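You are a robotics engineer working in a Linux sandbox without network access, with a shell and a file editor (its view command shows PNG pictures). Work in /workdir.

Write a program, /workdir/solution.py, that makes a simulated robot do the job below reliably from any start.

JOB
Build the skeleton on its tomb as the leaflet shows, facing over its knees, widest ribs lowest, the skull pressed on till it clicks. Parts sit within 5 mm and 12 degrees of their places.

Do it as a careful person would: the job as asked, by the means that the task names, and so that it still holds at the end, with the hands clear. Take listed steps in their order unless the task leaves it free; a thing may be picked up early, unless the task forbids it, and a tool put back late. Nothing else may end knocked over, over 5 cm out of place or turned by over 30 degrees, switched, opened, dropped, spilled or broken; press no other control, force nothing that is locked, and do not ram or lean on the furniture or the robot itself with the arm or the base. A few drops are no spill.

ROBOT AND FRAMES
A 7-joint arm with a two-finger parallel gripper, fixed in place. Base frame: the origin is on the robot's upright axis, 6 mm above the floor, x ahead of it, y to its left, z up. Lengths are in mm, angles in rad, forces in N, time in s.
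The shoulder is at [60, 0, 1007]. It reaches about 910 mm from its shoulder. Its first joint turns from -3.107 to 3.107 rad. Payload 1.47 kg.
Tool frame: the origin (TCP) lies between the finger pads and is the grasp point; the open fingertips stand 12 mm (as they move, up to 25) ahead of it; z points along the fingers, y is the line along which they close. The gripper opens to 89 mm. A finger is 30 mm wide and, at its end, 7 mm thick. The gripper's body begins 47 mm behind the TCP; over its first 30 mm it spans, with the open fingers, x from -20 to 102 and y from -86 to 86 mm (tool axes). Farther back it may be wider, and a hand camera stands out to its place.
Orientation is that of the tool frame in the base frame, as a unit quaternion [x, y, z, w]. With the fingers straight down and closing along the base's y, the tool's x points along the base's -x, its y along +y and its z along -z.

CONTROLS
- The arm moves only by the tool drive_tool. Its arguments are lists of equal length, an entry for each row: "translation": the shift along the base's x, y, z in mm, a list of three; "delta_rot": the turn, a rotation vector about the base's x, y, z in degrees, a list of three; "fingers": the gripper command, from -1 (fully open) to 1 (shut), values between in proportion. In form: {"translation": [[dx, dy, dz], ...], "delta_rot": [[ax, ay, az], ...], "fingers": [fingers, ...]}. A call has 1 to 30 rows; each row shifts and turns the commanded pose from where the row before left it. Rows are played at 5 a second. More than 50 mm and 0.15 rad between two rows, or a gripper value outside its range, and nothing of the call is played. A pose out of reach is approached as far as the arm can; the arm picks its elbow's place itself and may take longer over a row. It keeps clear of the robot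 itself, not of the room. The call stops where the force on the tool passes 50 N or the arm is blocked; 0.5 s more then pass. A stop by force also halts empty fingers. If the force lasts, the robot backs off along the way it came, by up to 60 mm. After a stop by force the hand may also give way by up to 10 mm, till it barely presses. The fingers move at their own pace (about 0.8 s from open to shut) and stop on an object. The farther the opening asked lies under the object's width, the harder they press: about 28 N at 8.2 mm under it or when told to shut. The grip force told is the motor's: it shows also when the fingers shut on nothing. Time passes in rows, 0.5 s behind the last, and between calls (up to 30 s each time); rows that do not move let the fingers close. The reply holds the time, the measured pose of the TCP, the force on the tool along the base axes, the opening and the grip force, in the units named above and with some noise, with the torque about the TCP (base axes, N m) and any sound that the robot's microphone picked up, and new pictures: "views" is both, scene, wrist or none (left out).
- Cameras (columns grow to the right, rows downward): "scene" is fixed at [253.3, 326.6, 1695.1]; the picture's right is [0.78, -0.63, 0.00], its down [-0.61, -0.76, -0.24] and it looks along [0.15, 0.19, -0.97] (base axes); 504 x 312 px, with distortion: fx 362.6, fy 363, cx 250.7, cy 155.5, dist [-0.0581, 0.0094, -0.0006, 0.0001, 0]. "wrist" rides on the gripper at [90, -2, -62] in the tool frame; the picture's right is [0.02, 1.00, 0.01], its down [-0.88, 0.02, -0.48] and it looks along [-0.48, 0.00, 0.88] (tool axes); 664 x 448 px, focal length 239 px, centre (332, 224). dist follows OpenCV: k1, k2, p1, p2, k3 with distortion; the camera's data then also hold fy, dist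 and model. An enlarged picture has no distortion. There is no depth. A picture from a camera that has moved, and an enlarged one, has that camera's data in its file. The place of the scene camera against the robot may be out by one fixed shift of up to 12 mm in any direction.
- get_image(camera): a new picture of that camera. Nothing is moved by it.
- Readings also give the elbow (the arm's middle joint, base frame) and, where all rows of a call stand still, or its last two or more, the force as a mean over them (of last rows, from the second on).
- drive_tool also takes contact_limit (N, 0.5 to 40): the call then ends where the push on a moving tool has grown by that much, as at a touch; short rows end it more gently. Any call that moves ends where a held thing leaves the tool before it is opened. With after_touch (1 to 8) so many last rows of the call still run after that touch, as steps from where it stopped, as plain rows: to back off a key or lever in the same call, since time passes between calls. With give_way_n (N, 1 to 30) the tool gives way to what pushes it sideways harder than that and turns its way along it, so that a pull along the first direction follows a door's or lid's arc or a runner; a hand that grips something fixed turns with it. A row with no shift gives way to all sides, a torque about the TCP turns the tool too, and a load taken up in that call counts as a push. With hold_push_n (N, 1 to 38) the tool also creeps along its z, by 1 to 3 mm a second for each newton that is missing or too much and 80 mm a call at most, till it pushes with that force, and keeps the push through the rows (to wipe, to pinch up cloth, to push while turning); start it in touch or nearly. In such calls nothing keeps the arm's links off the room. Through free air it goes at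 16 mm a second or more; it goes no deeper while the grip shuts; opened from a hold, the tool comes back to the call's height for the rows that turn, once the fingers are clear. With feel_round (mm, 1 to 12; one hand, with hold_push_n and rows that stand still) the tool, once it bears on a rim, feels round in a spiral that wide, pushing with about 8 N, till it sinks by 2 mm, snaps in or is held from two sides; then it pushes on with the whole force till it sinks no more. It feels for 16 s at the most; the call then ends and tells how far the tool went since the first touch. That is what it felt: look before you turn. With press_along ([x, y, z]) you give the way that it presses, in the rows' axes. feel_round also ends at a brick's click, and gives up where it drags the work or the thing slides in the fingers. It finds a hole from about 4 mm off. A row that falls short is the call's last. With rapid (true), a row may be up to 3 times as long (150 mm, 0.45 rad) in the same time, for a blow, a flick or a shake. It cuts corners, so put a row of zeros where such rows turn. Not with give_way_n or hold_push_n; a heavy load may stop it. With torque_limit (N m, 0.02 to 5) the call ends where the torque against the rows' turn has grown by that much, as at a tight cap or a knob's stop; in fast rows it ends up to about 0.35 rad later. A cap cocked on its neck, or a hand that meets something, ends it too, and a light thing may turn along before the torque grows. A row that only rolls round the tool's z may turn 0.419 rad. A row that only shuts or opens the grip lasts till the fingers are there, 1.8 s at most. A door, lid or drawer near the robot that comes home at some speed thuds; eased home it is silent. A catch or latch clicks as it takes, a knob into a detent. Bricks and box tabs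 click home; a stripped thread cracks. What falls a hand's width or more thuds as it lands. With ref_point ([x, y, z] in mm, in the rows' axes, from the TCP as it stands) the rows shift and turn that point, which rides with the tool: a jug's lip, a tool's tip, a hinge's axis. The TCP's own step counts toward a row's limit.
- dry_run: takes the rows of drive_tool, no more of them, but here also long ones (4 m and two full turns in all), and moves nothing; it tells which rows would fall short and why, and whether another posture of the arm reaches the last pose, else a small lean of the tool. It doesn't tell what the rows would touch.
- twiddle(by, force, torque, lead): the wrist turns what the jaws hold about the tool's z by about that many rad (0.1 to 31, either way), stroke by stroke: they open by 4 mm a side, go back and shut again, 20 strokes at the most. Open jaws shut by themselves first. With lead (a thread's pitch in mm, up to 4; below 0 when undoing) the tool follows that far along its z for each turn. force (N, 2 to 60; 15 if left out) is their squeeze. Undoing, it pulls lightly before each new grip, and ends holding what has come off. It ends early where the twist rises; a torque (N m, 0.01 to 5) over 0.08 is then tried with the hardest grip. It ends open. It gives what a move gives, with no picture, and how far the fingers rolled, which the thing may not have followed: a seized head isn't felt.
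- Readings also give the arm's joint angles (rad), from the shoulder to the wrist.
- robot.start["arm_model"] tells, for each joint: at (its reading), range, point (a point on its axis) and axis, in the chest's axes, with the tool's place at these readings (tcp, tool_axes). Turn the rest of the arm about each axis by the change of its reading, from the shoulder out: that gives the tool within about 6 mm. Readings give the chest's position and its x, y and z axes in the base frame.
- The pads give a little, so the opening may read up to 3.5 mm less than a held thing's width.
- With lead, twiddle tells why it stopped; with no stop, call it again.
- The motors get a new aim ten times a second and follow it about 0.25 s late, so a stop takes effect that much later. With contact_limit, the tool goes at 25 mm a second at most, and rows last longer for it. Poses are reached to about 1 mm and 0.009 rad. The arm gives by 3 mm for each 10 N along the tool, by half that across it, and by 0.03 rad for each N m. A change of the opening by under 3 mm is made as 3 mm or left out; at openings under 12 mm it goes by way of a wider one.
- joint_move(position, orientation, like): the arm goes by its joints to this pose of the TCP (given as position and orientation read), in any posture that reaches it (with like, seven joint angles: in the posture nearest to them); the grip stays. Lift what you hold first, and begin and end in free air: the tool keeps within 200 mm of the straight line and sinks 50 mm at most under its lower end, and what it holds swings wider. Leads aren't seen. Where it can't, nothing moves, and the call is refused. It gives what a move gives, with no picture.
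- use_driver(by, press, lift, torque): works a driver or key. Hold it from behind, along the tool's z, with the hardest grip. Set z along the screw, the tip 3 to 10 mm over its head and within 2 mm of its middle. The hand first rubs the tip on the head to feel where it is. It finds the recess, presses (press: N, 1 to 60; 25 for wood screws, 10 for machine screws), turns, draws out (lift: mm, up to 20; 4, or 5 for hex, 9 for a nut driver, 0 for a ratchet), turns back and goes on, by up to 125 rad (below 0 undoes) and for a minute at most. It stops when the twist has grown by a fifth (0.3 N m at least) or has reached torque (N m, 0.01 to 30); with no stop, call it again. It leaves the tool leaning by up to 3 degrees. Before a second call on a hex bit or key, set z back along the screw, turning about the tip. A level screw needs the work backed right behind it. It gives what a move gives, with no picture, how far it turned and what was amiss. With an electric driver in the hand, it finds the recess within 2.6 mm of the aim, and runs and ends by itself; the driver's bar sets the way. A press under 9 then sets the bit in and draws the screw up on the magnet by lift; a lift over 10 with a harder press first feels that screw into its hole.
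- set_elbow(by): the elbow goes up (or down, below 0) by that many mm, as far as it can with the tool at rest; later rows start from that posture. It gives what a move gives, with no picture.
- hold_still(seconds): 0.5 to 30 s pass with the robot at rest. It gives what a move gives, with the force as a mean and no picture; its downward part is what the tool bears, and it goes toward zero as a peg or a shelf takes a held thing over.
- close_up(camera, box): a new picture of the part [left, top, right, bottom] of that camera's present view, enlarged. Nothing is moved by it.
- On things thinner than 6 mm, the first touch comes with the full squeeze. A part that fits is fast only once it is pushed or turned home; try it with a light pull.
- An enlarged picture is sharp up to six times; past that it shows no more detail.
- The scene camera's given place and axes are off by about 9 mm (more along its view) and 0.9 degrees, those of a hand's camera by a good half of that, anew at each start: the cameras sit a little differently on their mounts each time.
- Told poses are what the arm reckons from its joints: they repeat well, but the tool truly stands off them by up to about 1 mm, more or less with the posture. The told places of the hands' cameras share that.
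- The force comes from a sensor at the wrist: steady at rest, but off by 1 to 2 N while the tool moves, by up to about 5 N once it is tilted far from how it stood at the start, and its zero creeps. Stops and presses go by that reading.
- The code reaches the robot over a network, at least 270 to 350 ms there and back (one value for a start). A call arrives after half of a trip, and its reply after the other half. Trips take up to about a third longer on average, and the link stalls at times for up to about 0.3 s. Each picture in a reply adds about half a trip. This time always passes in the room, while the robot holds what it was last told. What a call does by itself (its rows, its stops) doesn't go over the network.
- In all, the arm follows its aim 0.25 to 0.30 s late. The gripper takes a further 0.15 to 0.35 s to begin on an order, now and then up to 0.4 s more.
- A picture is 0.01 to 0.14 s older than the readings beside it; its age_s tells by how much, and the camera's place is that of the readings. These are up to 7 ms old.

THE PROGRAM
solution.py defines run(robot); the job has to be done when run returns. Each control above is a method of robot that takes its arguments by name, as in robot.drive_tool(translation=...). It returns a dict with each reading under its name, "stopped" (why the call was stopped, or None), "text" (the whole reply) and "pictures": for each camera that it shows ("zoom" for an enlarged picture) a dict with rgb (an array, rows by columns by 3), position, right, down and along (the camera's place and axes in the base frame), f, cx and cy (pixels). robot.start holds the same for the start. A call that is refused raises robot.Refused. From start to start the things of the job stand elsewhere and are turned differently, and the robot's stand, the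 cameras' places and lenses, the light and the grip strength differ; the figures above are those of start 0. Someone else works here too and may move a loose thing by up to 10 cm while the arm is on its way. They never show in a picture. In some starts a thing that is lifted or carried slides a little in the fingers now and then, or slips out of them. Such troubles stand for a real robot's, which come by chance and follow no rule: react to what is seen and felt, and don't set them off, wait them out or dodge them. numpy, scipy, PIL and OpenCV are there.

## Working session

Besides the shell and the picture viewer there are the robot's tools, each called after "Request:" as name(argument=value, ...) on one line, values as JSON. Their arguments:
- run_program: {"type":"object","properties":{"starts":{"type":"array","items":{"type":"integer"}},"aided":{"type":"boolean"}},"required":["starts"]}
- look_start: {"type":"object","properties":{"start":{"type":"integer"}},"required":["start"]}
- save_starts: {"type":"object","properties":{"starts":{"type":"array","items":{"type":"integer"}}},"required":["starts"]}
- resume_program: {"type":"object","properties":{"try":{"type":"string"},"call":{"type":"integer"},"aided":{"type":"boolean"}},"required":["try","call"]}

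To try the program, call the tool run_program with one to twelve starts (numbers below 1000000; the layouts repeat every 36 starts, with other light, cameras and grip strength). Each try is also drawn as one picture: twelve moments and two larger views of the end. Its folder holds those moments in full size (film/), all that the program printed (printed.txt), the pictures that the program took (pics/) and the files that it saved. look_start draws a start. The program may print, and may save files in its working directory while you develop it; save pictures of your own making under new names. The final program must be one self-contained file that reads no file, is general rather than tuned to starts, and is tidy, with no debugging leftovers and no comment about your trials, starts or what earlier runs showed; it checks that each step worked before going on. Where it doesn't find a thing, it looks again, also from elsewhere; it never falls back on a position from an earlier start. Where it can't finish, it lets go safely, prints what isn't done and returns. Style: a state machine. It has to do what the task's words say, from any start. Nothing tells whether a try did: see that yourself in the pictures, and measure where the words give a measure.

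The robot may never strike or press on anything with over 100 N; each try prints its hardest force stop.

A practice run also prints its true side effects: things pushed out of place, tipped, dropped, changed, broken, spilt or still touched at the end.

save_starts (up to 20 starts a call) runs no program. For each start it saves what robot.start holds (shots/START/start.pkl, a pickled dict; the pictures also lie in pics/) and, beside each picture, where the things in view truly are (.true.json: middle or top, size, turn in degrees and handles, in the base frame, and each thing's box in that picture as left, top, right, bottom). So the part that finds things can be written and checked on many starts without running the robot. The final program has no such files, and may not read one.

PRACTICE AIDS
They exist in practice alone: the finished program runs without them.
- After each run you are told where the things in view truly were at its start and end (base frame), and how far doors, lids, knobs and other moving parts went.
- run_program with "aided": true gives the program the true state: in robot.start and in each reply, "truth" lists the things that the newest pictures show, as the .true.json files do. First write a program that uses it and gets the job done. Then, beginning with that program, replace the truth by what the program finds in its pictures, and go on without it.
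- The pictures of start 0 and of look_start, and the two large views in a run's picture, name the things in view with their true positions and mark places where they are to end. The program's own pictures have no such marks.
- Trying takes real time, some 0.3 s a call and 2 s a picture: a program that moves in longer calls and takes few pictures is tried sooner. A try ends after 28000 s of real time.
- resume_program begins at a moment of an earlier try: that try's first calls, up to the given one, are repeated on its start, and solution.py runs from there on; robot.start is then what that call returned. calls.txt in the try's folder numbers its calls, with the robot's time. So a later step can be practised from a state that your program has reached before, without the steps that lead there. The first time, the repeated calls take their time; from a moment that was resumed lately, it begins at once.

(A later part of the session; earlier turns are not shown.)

```bash
cd /workdir && cat src/45_planner.py
```

```text
# ---------------------------------------------------------------- planning

HOVER = 55.0      # the hand waits this far from a grip
AIM_HEIGHT = 12.0  # a bone is lined up this far over the post or socket
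PLAY = 11.0       # the fingers open this much wider than a bone
LOOKOUT = 390.0   # the camera's height over the table when it looks round
EASY_REACH = 665.0  # the post must not be farther from the shoulder
STEEPEST = 62.0   # the most that the hand leans
DOWN = turn("x", 180)


@dataclass(eq=False)
class Grip:
    """The tool's pose in a bone's frame, the width between the pads and the middle of the
    hold in the tool's frame."""
    tool: np.ndarray
    width: float
    middle: np.ndarray
    cost: float

    @property
    def opening(self):
        return min(self.width + PLAY, Arm.WIDEST)


@dataclass(eq=False)
class Goal:
    """Where a bone is to go. For a step of the leaflet it slides so far down the post or into a socket."""
    pose: np.ndarray
    step: int = None
    slide: float = 0.0
    cost: float = 0.0

    @property
    def retreat(self):
        return max(self.slide + AIM_HEIGHT, HOVER)


@dataclass
class Plan:
    bone: Body
    grip: Grip
    goal: Goal
    pick_swivel: float
    place_swivel: float
    aside: float
    cost: float


def cheapest(options):
    return min(filter(None, options), key=lambda option: option.cost, default=None)


def raised(tool, height):
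    return shift(z=height) @ tool


def drawn_back(tool, length):
    return tool @ shift(z=-length)


def aiming(tool, goal, aside):
    """The tool over its place, and so far aside that the camera sees past the bone."""
    return pose((goal.slide + AIM_HEIGHT) * UP - aside * unit(tool[:3, 0] * (1, 1, 0))) @ tool


def grips(bone, table):
    """The ways to take a bone from above as it lies, with the fingertips as deep as its seat and the table let them."""
    skin = bone.shape.skin() * bone.scale
    for (point, line, cost), side, angle in itertools.product(bone.shape.holds, (1, -1), range(0, 360, 5)):
        across = side * unit(np.array(line, float))
        sideways = unit(np.cross(UP if abs(across[2]) < 0.9 else Y, across))
        held = pose(np.array(point) * bone.scale, np.c_[sideways, across, np.cross(sideways, across)]) @ turn("y", angle)
        lying = shift(z=-table) @ bone.pose @ held
        if lean_of(lying @ DOWN) > STEEPEST or abs(lying[2, 1]) > 0.45:
            continue
        x, y, z = apply(inv(held), skin).T
        on_line = np.ptp(y[np.hypot(x, z) < 4.0])
        floors = np.array([frame[2] for frame in (lying, held) if lean_of(frame @ DOWN) <= STEEPEST])
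        unseen = 3 * (1 - held[:3, :3] @ unit(np.array([0.76, 0, -0.65])) @ bone.shape.best_seen_from)
        for along in (0, -5, 5, -9, 9):
            room = floors[:, 3] - along * floors[:, 0] - np.abs(floors[:, :2]) @ (15.5, (on_line + PLAY) / 2 + 8)
            deepest = min(14.0, ((room - 1.3) / -floors[:, 2]).min())
            for depth in np.arange(deepest, 3.0, -3.0):
                covered = y[(np.abs(x + along) < 15.5) & (z < depth + 0.5) & (z > depth - 41)]
                width = np.ptp(covered)
                if width < min(on_line + 2.5, Arm.WIDEST - 4):
                    middle = np.array([along, 0, tip_reach(width) - depth])
                    yield Grip(held @ shift(y=covered.min() + width / 2) @ pose(-middle), width, middle,
                               cost + unseen + 0.03 * abs(along) + 6 / depth)


class Planner:
    """Finds grips, postures and ways that keep clear of the scene, less the given bodies."""

    def __init__(self, arm, scene, *without, reserved=np.zeros((0, 3))):
        self.model, self.scene, self.mount = arm.model, scene, arm.mount
        self.body = body_boxes(arm.mount[:3, 3])
        self.known = np.r_[scene.points(*without, clutter=False), reserved]
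        self.everything = cKDTree(np.r_[self.known, scene.clutter])

    def gaps(self, points, tool, opening):
        """How far the pads, and how far the rest of the hand, are from the points and the table."""
        local, fingers = apply(inv(tool), points), finger_boxes(opening)
        pads, links, body = (min(gap_to_boxes(local, boxes), lowest_corner(tool, boxes) - self.scene.table)
                             for boxes in (fingers[::5], np.delete(fingers, (0, 5), 0), self.body))
        return pads, min(links, body - 2.5)

    def tightness(self, tool, opening):
        """What it costs to have the hand at a pose: endless if it touches something known."""
        pads, rest = self.gaps(self.known, tool, opening)
        if min(pads, rest) < 1.1:
            return np.inf
        rough = self.gaps(self.scene.clutter, tool, opening)[1]
        return 0.12 * max(8 - rest, 0) + 0.3 * max(8 - rough, 0)

    def forearm_gap(self, joints):
        points = self.model.forward(joints)[1]
        spine = np.r_[np.linspace(points[3], points[5], 10), np.linspace(points[5], points[6], 3)[:2]]
        return self.everything.query(spine, distance_upper_bound=100)[0].min() - 60

    def posture(self, *tools):
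        """The cost of passing through the poses and the least swivel of the elbow for it. A wrist
        that is about straight is the last resort."""
        for bend, swivel in itertools.product((0.42, -1.2), (0.0, 0.7, -0.7, 1.1, -1.1, 1.35, -1.35, 1.5, -1.5)):
            rolls = []
            for tool in tools:
                joints = self.model.solve(tool, swivel, 0.3)
                if joints is None or joints[5] < bend or self.forearm_gap(joints) < 10:
                    break
                rolls.append(joints[6])
            if len(rolls) == len(tools) and np.ptp(rolls) < 1.0:
                return 0.8 * abs(swivel) + 3 * (bend < 0), swivel
        return np.inf, None

    def taking(self, bone, grip):
        """The cost of a pick, and the swivel for it."""
        tool = bone.pose @ grip.tool
        hover = drawn_back(tool, HOVER)
        cost = worst(self.tightness(between(tool, hover, share), grip.opening) for share in (0, 0.25, 0.5, 1))
        if cost == np.inf or self.gaps(bone.skin(), tool, grip.width)[1] < 1:
            return np.inf, None
        if any(min(self.gaps(bone.skin(), between(tool, hover, share), grip.opening)) < 1 for share in (0.2, 0.4, 0.7)):
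            return np.inf, None
        strain, swivel = self.posture(tool, hover)
        return cost + strain, swivel

    def placing(self, bone, grip, goal):
        """The cost of putting a bone at a goal, the swivel for it and how far aside to aim from."""
        tool = goal.pose @ grip.tool
        tools = [raised(tool, height) for height in np.arange(0, goal.slide + AIM_HEIGHT + 12, 12)]
        tools += [drawn_back(tool, share * goal.retreat) for share in (0.3, 1.0)]
        cost = worst(self.tightness(passed, grip.opening - 4) for passed in tools)
        eye, skin = apply(grip.tool, self.mount[:3, 3]), bone.shape.skin() * bone.scale
        shadow = eye + (skin - eye) * (skin[:, 2].min() - AIM_HEIGHT - eye[2]) / np.minimum(skin[:, 2:] - eye[2], -1)
        for aside in (np.clip((shadow @ unit(eye * (1, 1, 0))).max() + 14, 15, 50), 0.0) if cost < np.inf else ():
            aim = aiming(tool, goal, aside)
            if self.tightness(aim, grip.width) < np.inf:
                strain, swivel = self.posture(tool, aim, tools[-1])
                if strain < np.inf:
                    return cost + strain + (aside == 0), swivel, aside
        return np.inf, None, None

    def plan(self, bone, goals, failed=()):
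        """The best way to take a bone to one of the goals, unlike the failed grips if possible, or None."""
        options = []
        for grip in grips(bone, self.scene.table):
            tool = bone.pose @ grip.tool
            cost = grip.cost + 2 * sum(norm(rotation_between(grip.tool, other.tool)) < 15 for other in failed)
            for goal in goals:
                leans = np.array([lean_of(tool @ DOWN), lean_of(goal.pose @ grip.tool @ DOWN)])
                if leans[1] <= STEEPEST:
                    options.append((cost + goal.cost + (leans ** 2).sum() / 4000, grip, goal))
        best, picks = None, {}
        for cost, grip, goal in sorted(options, key=lambda option: option[0]):
            if best and cost > best.cost - 0.2:
                break
            if grip not in picks:
                picks[grip] = self.taking(bone, grip)
            cost += picks[grip][0]
            if cost < (best.cost if best else np.inf):
                more, swivel, aside = self.placing(bone, grip, goal)
                if cost + more < (best.cost if best else np.inf):
                    best = Plan(bone, grip, goal, picks[grip][1], swivel, aside, cost + more)
        return best

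    def free_goals(self, bone, attitudes):
        """Goals on clear parts of the table in easy reach, for a bone in any of the attitudes."""
        scene, chart = self.scene, self.scene.chart
        free = np.minimum(chart.distances(np.r_[self.everything.data, scene.leg_room()]), scene.inland + 10)
        merit = np.minimum(free, 100) - 0.15 * np.abs(self.model.reach(chart.grid) - 500)
        merit -= 0.03 * norm(chart.grid - bone.middle, axis=2)
        goals = []
        for rank in range(2):
            spot = chart.peak(merit)
            merit[norm(chart.grid - spot, axis=2) < 60] = -np.inf
            for attitude, yaw in itertools.product(attitudes, range(-135, 181, 45)):
                goals.append(Goal(resting(bone, turn("z", yaw) @ attitude, spot),
                                  cost=lean_of(attitude) / 10 + rank + abs(yaw) / 300))
        return goals

    def tomb_move(self):
        """The least move that brings the tomb in easy reach with room for its legs: the tool at
        the post before and after."""
        scene, tomb = self.scene, self.scene.tomb
        post = tomb.point(POST)
        farthest = max(EASY_REACH - 10, self.model.reach(post) - 38)
        bulk = np.vstack([tomb.skin()[TOMB.skin()[:, 2] < 1]] + [scene.built(step).skin() for step in scene.placed])[::2]
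        room, all_things, fixed = scene.leg_room()[::3], flat_tree(self.everything.data), flat_tree(scene.fixtures())
        margin = min(6, flat_gap(all_things, bulk))
        moves = itertools.product(range(-90, 91, 10), range(-90, 91, 10), range(-81, 82, 9))
        for x, y, yaw in sorted(moves, key=lambda move: (np.hypot(*move[:2]) / 45) ** 4 + (move[2] / 30) ** 4):
            way = np.array([x, y, 0])
            motions = [standing(post + share * way, share * yaw) @ pose(-post) for share in (1, 0.7, 0.4)]
            if (self.model.reach(post + way) > farthest or flat_gap(fixed, apply(motions[0], room)) < 12
                    or scene.edge_distance(apply(motions[0], bulk)).min() < 5
                    or any(flat_gap(all_things, apply(motion, bulk)) < margin for motion in motions)):
                continue
            for side in (0, 180, 90, 270):
                tool = hand_pose(post - 20 * UP, yaw_of(tomb.pose) + side)
                tools = (tool, motions[0] @ tool, raised(tool, HOVER), raised(motions[0] @ tool, HOVER))
                if self.posture(*tools)[0] == 0 and worst(self.tightness(passed, 30) for passed in tools) < 0.5:
                    return tools[:2]
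        return None

    def nudge(self, bone):
        """A stroke of the shut fingers that pushes a bone into the open: the tool at its start and end."""
        things, skin, middle = flat_tree(self.everything.data), bone.skin(), bone.middle
        ways = [way for way in map(heading, range(0, 360, 20))
                if flat_gap(things, skin + 20 * way) > min(flat_gap(things, skin) - 2, 3)
                and self.scene.edge_distance([middle + 60 * way])[0] > 45]
        for way in sorted(ways, key=lambda way: 0.4 * abs(self.model.reach(middle + 50 * way) - 500)
                          - flat_gap(things, skin + 50 * way)):
            behind = ((middle - skin) @ way)[np.abs(np.cross(skin - middle, way)[:, 2]) < 20].max() + 21
            for roll, tilt, twist in itertools.product((0, 15, -15), (0, 25, -25), (90, -90, 0, 180)):
                tip = hand_pose(middle - behind * way, bearing_of(way) + twist, tilt) @ turn("x", roll)
                tool = drawn_back(tip, tip_reach(0))
                tool = raised(tool, skin[:, 2].min() + 2.5 - lowest_corner(tool, finger_boxes(0)))
                tools = [pose(length * way) @ tool for length in range(0, 76, 15)] + [raised(tool, HOVER)]
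                if worst(self.tightness(passed, 0) for passed in tools) < 1 and self.posture(*tools)[0] < np.inf:
                    return tools[0], tools[-2]
        raise Setback(f"there is no way to take the {bone.shape.name}")

    def clearance(self, tool, opening, load):
        """How far the hand and its load (points in the tool's frame) are from everything."""
        gap = min(self.gaps(self.everything.data, tool, opening))
        if len(load):
            points = apply(tool, load)
            gap = min(gap, self.everything.query(points, distance_upper_bound=30)[0].min(),
                      points[:, 2].min() - self.scene.table)
        return gap

    def ramp(self, tool, other, solve, level, opening, load):
        """A way from a pose to a level: up and perhaps somewhat off it or, with a load, toward the other
        pose and then down. Gives its poses, the joints at the last of them and how clear it is."""
        rise, outward = level - tool[2, 3], heading(self.model.bearing(tool[:3, 3]))
        ways = [[tool, pose(max(rise, 0) * UP + length * outward) @ tool] for length in (0, -40, 40, -80, 100, -140, -200)]
        if len(load) and rise < -30:
            sides = [pose(length * heading(bearing_of((other - tool)[:3, 3]) + off)) @ tool
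                     for length in (60, 100, 140) for off in (0, 35, -35)]
            ways = [[tool, side, raised(side, rise)] for side in sides
                    if min(self.clearance(raised(side, share * rise), opening, load) for share in (1, 0.7, 0.4)) > 15]
        for way in ways:
            joints = [solve(corner) for corner in way[1:]]
            if all(angles is not None for angles in joints):
                passed = [between(one, next_one, share) for one, next_one in zip(way, way[1:])
                          for share in np.linspace(0, 1, int(distance(one, next_one) / 15) + 2)[1:]]
                return way, joints[-1], min(self.clearance(place, opening, load) for place in passed)
        return None

    def across(self, start, end, steps, straight):
        """The poses at the steps of the joints, with the TCP on a straight line if that is asked for and in reach."""
        tools = [start] + [self.model.forward(step)[0] for step in steps[1:-1]] + [end]
        line = [pose(point, tool[:3, :3]) for point, tool in zip(np.linspace(start, end, len(steps))[:, :3, 3], tools)]
        return line if straight and all(self.model.follow(*pair) is not None for pair in zip(line, steps)) else tools

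    def route(self, start, joints, end, swivel, opening, load):
        """The lowest clear way from pose to pose, so that a bone has not far to fall. Gives the poses
        up to the level, those across with their joints, and those from the level on."""
        best, floor = None, min(start[2, 3], end[2, 3])
        lowest = floor if len(load) else max(floor, self.scene.table + 150)
        for level in np.arange(lowest, max(lowest, self.scene.table + 420) + 1, 25):
            up = self.ramp(start, end, lambda tool: self.model.follow(tool, joints), level, opening, load)
            down = self.ramp(end, start, lambda tool: self.model.solve(tool, swivel), level, opening, load)
            if up and down:
                count = int((np.abs(down[1] - up[1]) * (30, 30, 15, 20, 12, 15, 8)).max()) + 2
                steps = np.linspace(up[1], down[1], count)
                tools = self.across(up[0][-1], down[0][-1], steps, len(load) > 0)
                gap = min(up[2] + 14, down[2] + 14, *(self.forearm_gap(step) + 5 for step in steps),
                          *(self.clearance(tool, opening, load) for tool in tools))
                if best is None or gap > best[0]:
                    best = gap, up[0], tools, steps, down[0][::-1]
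                if gap > 15:
                    break
        if best is None:
            raise Setback("the arm has no way there")
        return best[1:]

    def hidden(self, point, eye, radius):
        """Whether something stands between the eye and a thing of that radius at a point."""
        sight = point + unit(eye - point) * np.arange(radius + 35, 300, 10.0)[:, None]
        return self.everything.query(sight, distance_upper_bound=radius)[0].min() < radius

    def in_view(self, point, tool):
        x, y, z = apply(inv(tool @ self.mount), point)
        return abs(x) < 0.9 * z and -0.65 * z < y < 0.2 * z

    def lookout(self, point, eyes):
        """A high pose from which the camera sees a point, from another side than the given eyes did."""
        sides = [UP] + [unit(heading(angle) + slope * UP) for slope in (2.2, 1.15) for angle in range(0, 360, 30)]

        def cost(side):
            alike = sum(np.exp(6 * (side @ unit(eye - point) - 1)) for eye in eyes)
            return 2 * alike - side[2] + 1.5 * self.hidden(point, point + side, 25)

        for side in sorted(sides, key=cost):
            eye = point + side * (self.scene.table + LOOKOUT - point[2]) / side[2]
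            for twist, tilt in itertools.product((0, 70, -70, 125, -125), (30, 10, 50)):
                tool = hand_pose((0, 0, 0), self.model.bearing(eye) + twist, tilt)
                tool[:3, 3] = eye - apply(tool, self.mount[:3, 3])
                if (self.in_view(point, tool) and self.clearance(tool, Arm.WIDEST, ()) > 20
                        and self.model.solve(tool, leeway=0.3) is not None):
                    return tool
        raise Setback("a place is out of the camera's sight")
```

```bash
cd /workdir && cat src/70_builder.py
```

```text
# ---------------------------------------------------------------- the state machine

class State(Enum):
    SURVEY = auto()
    MOVE_TOMB = auto()
    CHOOSE = auto()
    NUDGE = auto()
    APPROACH = auto()
    GRIP = auto()
    CARRY = auto()
    AIM = auto()
    ADAPT = auto()
    SET_DOWN = auto()
    INSERT = auto()
    RELEASE = auto()
    PRESS = auto()
    INSPECT = auto()
    RECOVER = auto()
    GIVE_UP = auto()
    DONE = auto()


class Builder:
    """Each state has a method of its name, which does its work, checks it and gives the next state."""

    PATIENCE = 10  # setbacks in one step before the job is given up
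    TRIES = 5      # to place a bone before it is put down and taken anew

    def __init__(self, robot):
        overhead = camera_pose(robot.start["pictures"]["scene"])
        level = robot.start["chest position"][2] - 270.0
        self.scene = Scene(apply(overhead, (0, 0, (level - overhead[2, 3]) / overhead[2, 2])))
        self.arm = Arm(robot, self.scene)
        self.surveyor = Surveyor(self.arm, self.scene)
        self.plan = None
        self.failed_grips = []
        self.setbacks = Counter()
        self.tries = self.tomb_moves = 0
        self.skull_home = False

    def run(self):
        state = State.SURVEY
        while state is not State.DONE:
            if self.setbacks[self.step] >= self.PATIENCE:
                state = State.GIVE_UP
            try:
                state = getattr(self, state.name.lower())()
            except (Setback, self.arm.robot.Refused) as setback:
                print(f"{state.name}: {setback}")
                self.setbacks[self.step] += 1
                state = State.DONE if state is State.GIVE_UP else State.RECOVER

    # ---- the states

    def survey(self):
        self.surveyor.survey()
        scene = self.scene
        cramped = flat_gap(flat_tree(scene.fixtures()), scene.leg_room()) < 4 and self.tomb_moves < 3
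        far = self.arm.model.reach(scene.tomb.point(POST)) > EASY_REACH and not self.tomb_moves
        return State.MOVE_TOMB if (cramped or far) and self.step <= step_of(PELVIS) else State.CHOOSE

    def move_tomb(self):
        """Take most of the tomb's weight by its post and slide it to where it can be worked on."""
        arm, scene = self.arm, self.scene
        move = Planner(arm, scene, scene.tomb, *scene.placed).tomb_move()
        if move is None:
            return State.CHOOSE
        hold = inv(scene.tomb.pose) @ move[0]
        arm.set_opening(30)
        arm.travel(raised(move[0], HOVER))
        self.measure_tomb([arm.look(scene.tomb.skin())])
        if arm.lower(scene.tomb.pose @ hold, stride=5) > 3:
            raise Setback("the fingers met something on their way to the post")
        unloaded, height = arm.force[2], arm.aim[2, 3]
        arm.move_fingers(0)
        while unloaded - arm.force[2] < 12 and arm.tool[2, 3] < height + 1.5 and arm.aim[2, 3] < height + 20:
            arm.drive(raised(arm.aim, 1.5))
        lift = arm.aim[2, 3] - height
        arm.drive(raised(move[1], lift), stride=3)
        arm.drive(move[1], stride=1.5)
        arm.move_fingers(30)
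        scene.tomb.pose = move[1] @ inv(hold)
        self.tomb_moves += 1
        arm.drive(raised(arm.aim, HOVER), stride=10)
        return State.SURVEY

    def choose(self):
        """Plan the next move: clear the legs' room, else do the next step, else make its bone easier to take."""
        if step_of(SKULL) in self.scene.placed and not self.skull_home:
            return State.PRESS
        if self.step == len(STEPS):
            return State.INSPECT
        if not self.candidates():
            self.setbacks[self.step] += 1.5
            raise Setback(f"no {STEPS[self.step][0].name} is found")
        self.plan = (cheapest(self.plan_aside(bone) for bone in self.scene.loose if self.hinders_legs(bone))
                     or self.plan_step() or cheapest(self.plan_aside(bone) for bone in self.candidates()))
        return State.APPROACH if self.plan else State.NUDGE

    def nudge(self):
        arm = self.arm
        bones = [bone for bone in self.candidates() if not self.scene.in_holder(bone)]
        if not bones:
            raise Setback(f"there is no way to take the {STEPS[self.step][0].name}")
        start, end = Planner(arm, self.scene, bones[0]).nudge(bones[0])
        arm.set_opening(0)
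        arm.travel(raised(start, HOVER))
        self.scene.loose.remove(bones[0])
        if arm.lower(start, stride=5) < 3:
            arm.drive(end, stride=4, contact_limit=4)
        arm.drive(raised(arm.aim, 40), stride=10)
        self.setbacks[self.step] += 1
        return State.SURVEY

    def approach(self):
        """Go over the bone and see that it is still as it was planned for."""
        arm, plan, bone = self.arm, self.plan, self.plan.bone
        self.failed_grips.append(plan.grip)
        arm.set_opening(plan.grip.opening)
        arm.travel(drawn_back(bone.pose @ plan.grip.tool, HOVER), plan.pick_swivel)
        self.scene.loose.remove(bone)
        plan.bone = self.measure_loose(bone)
        if alike(plan.bone.pose, bone.pose, 3, 5):
            return State.GRIP
        self.scene.loose.append(plan.bone)
        self.failed_grips.pop()
        self.setbacks[self.step] += 0.3
        return State.CHOOSE

    def grip(self):
        arm, grip, bone = self.arm, self.plan.grip, self.plan.bone
        tool = bone.pose @ grip.tool
        if not arm.drive(tool, stride=5, contact_limit=5):
            if distance(arm.tool, tool) > 2.5:
                raise Setback(f"the fingers met something on their way to the {bone.shape.name}")
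            arm.drive(raised(arm.aim, 0.8))
        before, unloaded = arm.tool, arm.force
        arm.move_fingers(0)
        if not -4.5 < arm.opening - grip.width < 2.5:
            raise Setback(f"the fingers did not close on the {bone.shape.name}")
        if not self.scene.in_holder(bone):
            arm.drive(raised(arm.aim, 20), stride=5, still=0)
        elif not arm.draw_out(unloaded):
            raise Setback(f"the {bone.shape.name} sticks in the holder")
        arm.held = bone.at(inv(before) @ bone.pose)
        self.check_hold()
        self.tries = 0
        return State.CARRY

    def carry(self):
        arm, plan = self.arm, self.plan
        arm.travel(aiming(plan.goal.pose @ inv(arm.held.pose), plan.goal, plan.aside), plan.place_swivel)
        self.check_hold()
        return State.AIM

    def aim(self):
        """See how the bone sits in the fingers and, in the same picture, where its post or socket is."""
        arm, plan = self.arm, self.plan
        mouth = plan.goal.pose[:3, 3] + (0 if arm.held.shape.pegged else plan.goal.slide) * UP
        close = arm.look(np.r_[apply(arm.tool, arm.held.skin()), mouth + 12 * np.c_[circle(8), np.zeros(8)]], 5)
        held = self.measure_hold(close)
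        if not alike(inv(arm.held.pose), plan.grip.tool, 3, 8):
            return State.ADAPT
        if plan.goal.step is None:
            return State.SET_DOWN
        plan.goal.pose = self.measure_seat([close, arm.look(self.scene.tomb.skin())], held) @ plan.goal.pose
        return State.INSERT

    def adapt(self):
        """The bone has slid in the fingers: go on if it can still be placed like that."""
        plan = self.plan
        grip = replace(plan.grip, tool=inv(self.arm.held.pose))
        nearly = replace(plan.goal, pose=raised(plan.goal.pose, 3))
        cost, swivel, aside = Planner(self.arm, self.scene).placing(plan.bone, grip, nearly)
        self.tries += 1
        if cost == np.inf or self.tries > self.TRIES:
            raise Setback(f"the {plan.bone.shape.name} has slid too far in the fingers")
        self.plan = replace(plan, grip=grip, place_swivel=swivel, aside=aside)
        return State.CARRY

    def set_down(self):
        arm, plan = self.arm, self.plan
        tool = plan.goal.pose @ inv(arm.held.pose)
        arm.drive(raised(tool, AIM_HEIGHT), stride=10)
        arm.lower(raised(tool, -0.5), stride=2)
        self.open_and_withdraw()
        self.setbacks[self.step] += 0.7
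        self.scene.loose.append(self.measure_loose(plan.bone.at(plan.goal.pose)))
        self.failed_grips = []
        return State.CHOOSE

    def insert(self):
        """Lower the bone home, looking before and after it enters; back off if it does not go."""
        arm, goal, kind = self.arm, self.plan.goal, self.plan.bone.shape
        seat = goal.pose @ inv(arm.held.pose)
        arm.drive(raised(seat, goal.slide + AIM_HEIGHT), stride=10, still=0)
        arm.settle(raised(seat, goal.slide + 6))
        arm.settle(raised(seat, goal.slide + 2.5))
        arm.clicked = False
        home = (self.lined_up(1.6) and arm.lower(raised(seat, goal.slide - 7), stride=1.2) < 3
                and self.lined_up(2.5) and arm.lower(raised(seat, -0.5), stride=4) < (6 if kind is SKULL else 4))
        self.check_hold()
        if home:
            return State.RELEASE
        arm.drive(raised(seat, goal.slide + AIM_HEIGHT), stride=6)
        arm.drive(aiming(seat, goal, self.plan.aside), stride=10, still=3)
        self.check_hold()
        self.tries += 1
        if self.tries > self.TRIES:
            raise Setback(f"the {kind.name} does not go home")
        return State.AIM

    def release(self):
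        arm, scene, step = self.arm, self.scene, self.plan.goal.step
        self.open_and_withdraw()
        place = scene.place(step)
        seen = fit(place, [arm.look(place.skin())], (0.5, 0.5, 1, 1.5, 1.5, 4, 0), 4.0, scene.points(clutter=False))
        if seen.score < 0.35:
            raise Setback(f"the {place.shape.name} is not seen in its place")
        scene.note_placed(step, seen)
        self.skull_home |= place.shape is SKULL and arm.clicked
        self.failed_grips = []
        return State.CHOOSE

    def press(self):
        """Press on the skull with shut fingers, ever harder and giving way sideways, till it clicks."""
        arm = self.arm
        crown = self.scene.place(step_of(SKULL)).point((0, 0, SKULL.skin()[:, 2].max()))
        tool = hand_pose(crown + tip_reach(0) * UP, arm.model.bearing(crown))
        arm.set_opening(0)
        arm.travel(raised(tool, 25))
        unloaded, arm.clicked = arm.force, False
        arm.lower(tool, stride=3)
        for _ in range(30):
            clicked = arm.clicked
            if (arm.force - unloaded)[2] > 44 or not arm.ease(-2.5, unloaded) or clicked:
                break
        arm.drive(raised(tool, 35), stride=6)
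        self.skull_home = arm.clicked
        if not self.skull_home:
            raise Setback("the skull did not click")
        return State.CHOOSE

    def inspect(self):
        """Look at the skeleton from three sides. The stack is right if its top is."""
        scene = self.scene
        steps = [step for step, (kind, _) in enumerate(STEPS) if kind in (LEG, SHOULDERS, SKULL, ARM)]
        views = self.surveyor.observe(np.vstack([scene.place(step).skin() for step in steps]), 3,
                                      without=(scene.tomb, *scene.placed))
        self.measure_tomb(views)
        for step in steps:
            place = scene.place(step)
            seen = fit(scene.built(step), views, (1, 1, 1, 2, 2, 3, 0), 4.0, scene.points(step, clutter=False))
            if seen.score < 0.35 or not alike(seen.pose, place.pose, 4.5, 11):
                if place.shape.pegged:
                    del scene.placed[step]
                    raise Setback(f"one {place.shape.name} is out of place")
                print(f"Not confirmed: the {place.shape.name} is not seen in its place.")
        print("All bones are on the tomb and the skull has clicked.")
        return State.DONE

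    def recover(self):
        self.let_go()
        return State.SURVEY

    def give_up(self):
        undone = [kind.name for step, (kind, _) in enumerate(STEPS) if step not in self.scene.placed]
        print("Not done:", ", ".join(undone + ["the skull's click"] * (not self.skull_home)) or "the last check")
        self.let_go()
        return State.DONE

    # ---- what to do next

    @property
    def step(self):
        """The first step that is not done."""
        return next(step for step in itertools.count() if step not in self.scene.placed)

    def candidates(self):
        return [bone for bone in self.scene.loose if bone.shape is STEPS[self.step][0]]

    def goals(self, step):
        """Where to let go of a step's bone: on its seat or, where the hand cannot get that far, low on the post."""
        scene, place = self.scene, self.scene.place(step)
        if place.shape is ARM:
            place.pose = scene.built(step_of(SHOULDERS)).pose @ inv(scene.place(step_of(SHOULDERS)).pose) @ place.pose
        slide = PEG_LENGTH * place.scale if place.shape.pegged else scene.tomb.point(POST)[2] - place.position[2]
        return [Goal(raised(place.pose, short) @ turn("z", yaw), step, slide - short, 4 + short / 8 if short else 0)
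                for yaw in place.shape.symmetries for short in np.arange(0, max(slide - 58, 1), 14)]

    def plan_step(self):
        """The best plan for the next step. Of a pair of limbs, the first leaves the other the side that suits it."""
        arm, scene, kind, bones = self.arm, self.scene, STEPS[self.step][0], self.candidates()
        sides = [step for step in range(len(STEPS)) if STEPS[step][0] is kind and step not in scene.placed]
        plans = []
        for bone, step in itertools.product(bones, sides if kind.pegged else sides[:1]):
            plan = Planner(arm, scene, bone).plan(bone, self.goals(step), self.failed_grips)
            if plan and kind.pegged and len(bones) == len(sides) == 2:
                sequel = Planner(arm, scene, *bones).plan(bones[bone is bones[0]], self.goals(sum(sides) - step))
                plan.cost += sequel.cost if sequel else 30
            plans.append(plan)
        return cheapest(plans)

    def hinders_legs(self, bone):
        """Whether a bone lies where a leg goes, or would be shut in by it."""
        room = self.scene.leg_room()
        gap = flat_gap(flat_tree(bone.skin()), room)
        if gap > 50 or bone.shape is LEG or self.scene.in_holder(bone):
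            return False
        return gap < 6 or not Planner(self.arm, self.scene, bone, reserved=room).plan(bone, self.goals(step_of(bone.shape)))

    def plan_aside(self, bone):
        """A plan to put a bone down in the clear: a limb on its side, another bone as upright as it gets."""
        kind = bone.shape
        attitudes = [] if self.scene.in_holder(bone) else [bone.pose]
        for (_, line, _), angle in itertools.product(kind.holds, (90, -90)):
            tipped = bone.pose @ pose(rotation=Rotation.from_rotvec(angle * unit(np.array(line)), degrees=True).as_matrix())
            if abs(tipped[2, "xy".find(kind.tumbles_about)]) > 0.95 if kind.pegged else lean_of(tipped) < lean_of(bone.pose) - 20:
                attitudes.append(tipped)
        planner = Planner(self.arm, self.scene, bone)
        return planner.plan(bone, planner.free_goals(bone, attitudes), self.failed_grips)

    # ---- checks

    def check_hold(self):
        if self.arm.opening < 3:
            self.arm.held = None
            raise Setback(f"the {self.plan.bone.shape.name} is no longer in the fingers")

    def measure_loose(self, bone):
        """See exactly how a bone lies under the hand."""
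        lean = 3 if lean_of(bone.pose) > 0.01 else 0
        seen = fit(bone, [self.arm.look(bone.skin(), 15)], (4, 4, 0.1, lean, lean, 8, 0), 4.0,
                   self.scene.points(clutter=False))
        if seen.score < FOUND:
            raise Setback(f"the {bone.shape.name} is no longer as it was")
        return self.scene.as_gripped(seen)

    def measure_hold(self, view):
        """See how the bone sits in the fingers; it counts as slid only if that fits the picture better."""
        held, middle = self.arm.held, self.plan.grip.middle
        about = dict(axes=view.tool[:3, :3], pivot=apply(view.tool, middle))
        seen = fit(held.at(view.tool @ held.pose), [view], (0.4, 1, 0.4, 2, 2, 4, 0), 2.0, **about)
        slides = itertools.product(((0, 0), (0, 6), (5, 0), (-5, 0), (0, -5), (0, 12)), (0, 12, -12, 25, -25, 40, -40))
        for count, ((x, z), pitch) in enumerate(slides):
            if count and seen.score > 0.75:
                break
            guess = held.at(view.tool @ shift(x, 0, z) @ turn_about(middle, pitch * Y) @ held.pose)
            slid = fit(guess, [view], (3, 1, 3, 3, 8, 5, 0), 4.0, **about)
            if slid.score > seen.score + (0.1 if count else 0.05):
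                seen = slid
        if seen.score < FOUND:
            raise Setback(f"the {seen.shape.name} is not seen well in the fingers")
        self.arm.held = seen.at(inv(view.tool) @ seen.pose)
        return seen

    def lined_up(self, within):
        """Whether the held bone is seen upright, with its hole or the tip of its peg on the goal's line."""
        self.check_hold()
        held = self.measure_hold(self.arm.look(apply(self.arm.tool, self.arm.held.skin())))
        entry = held.point((0, 0, -PEG_LENGTH * held.shape.pegged))
        return norm((entry - self.plan.goal.pose[:3, 3])[:2]) < within and lean_of(held.pose) < 10

    def measure_tomb(self, views, *held):
        scene = self.scene
        others = np.vstack([scene.points(scene.tomb, clutter=False)] + [bone.skin() for bone in held])
        tomb = fit(scene.tomb, views, (3, 3, 0, 0, 0, 2, 0), 3.0, others)
        if tomb.score < 0.4:
            raise Setback("the tomb is no longer where it was")
        scene.tomb.pose = tomb.pose

    def measure_seat(self, views, held):
        """See where the tomb or, for an arm, the shoulder bone is now. Gives how it has moved."""
        scene, step = self.scene, step_of(SHOULDERS)
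        if held.shape is not ARM:
            before = scene.tomb.pose
            self.measure_tomb(views, held)
            return scene.tomb.pose @ inv(before)
        before = scene.built(step)
        seen = fit(before, views, (1, 1, 0.2, 0.3, 0.5, 2, 0), 3.0, np.r_[scene.points(step, clutter=False), held.skin()])
        if seen.score < 0.4:
            raise Setback("the shoulder bone is no longer where it was")
        scene.note_placed(step, seen)
        return scene.built(step).pose @ inv(before.pose)

    # ---- letting go

    def open_and_withdraw(self):
        self.arm.move_fingers(self.plan.grip.opening - 4)
        self.arm.held = None
        self.arm.drive(drawn_back(self.arm.aim, self.plan.goal.retreat), stride=10, still=3)

    def let_go(self):
        """Get the hand clear, laying whatever it holds on a free part of the table."""
        arm = self.arm
        arm.drive(still=4)
        if arm.held and arm.opening > 3:
            arm.drive(raised(arm.aim, 20), stride=5)
            bone = arm.held.at(hand_pose(arm.tool[:3, 3], arm.model.bearing(self.scene.middle), 10) @ arm.held.pose)
            tool = cheapest(Planner(arm, self.scene).free_goals(bone, [bone.pose])).pose @ inv(arm.held.pose)
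            arm.travel(raised(tool, 40))
            arm.drive(raised(tool, -20), stride=3, contact_limit=3)
        arm.move_fingers(max(arm.opening + PLAY, 30))
        arm.held = None
        arm.drive(drawn_back(arm.aim, 40), stride=8)


def run(robot):
    Builder(robot).run()
```

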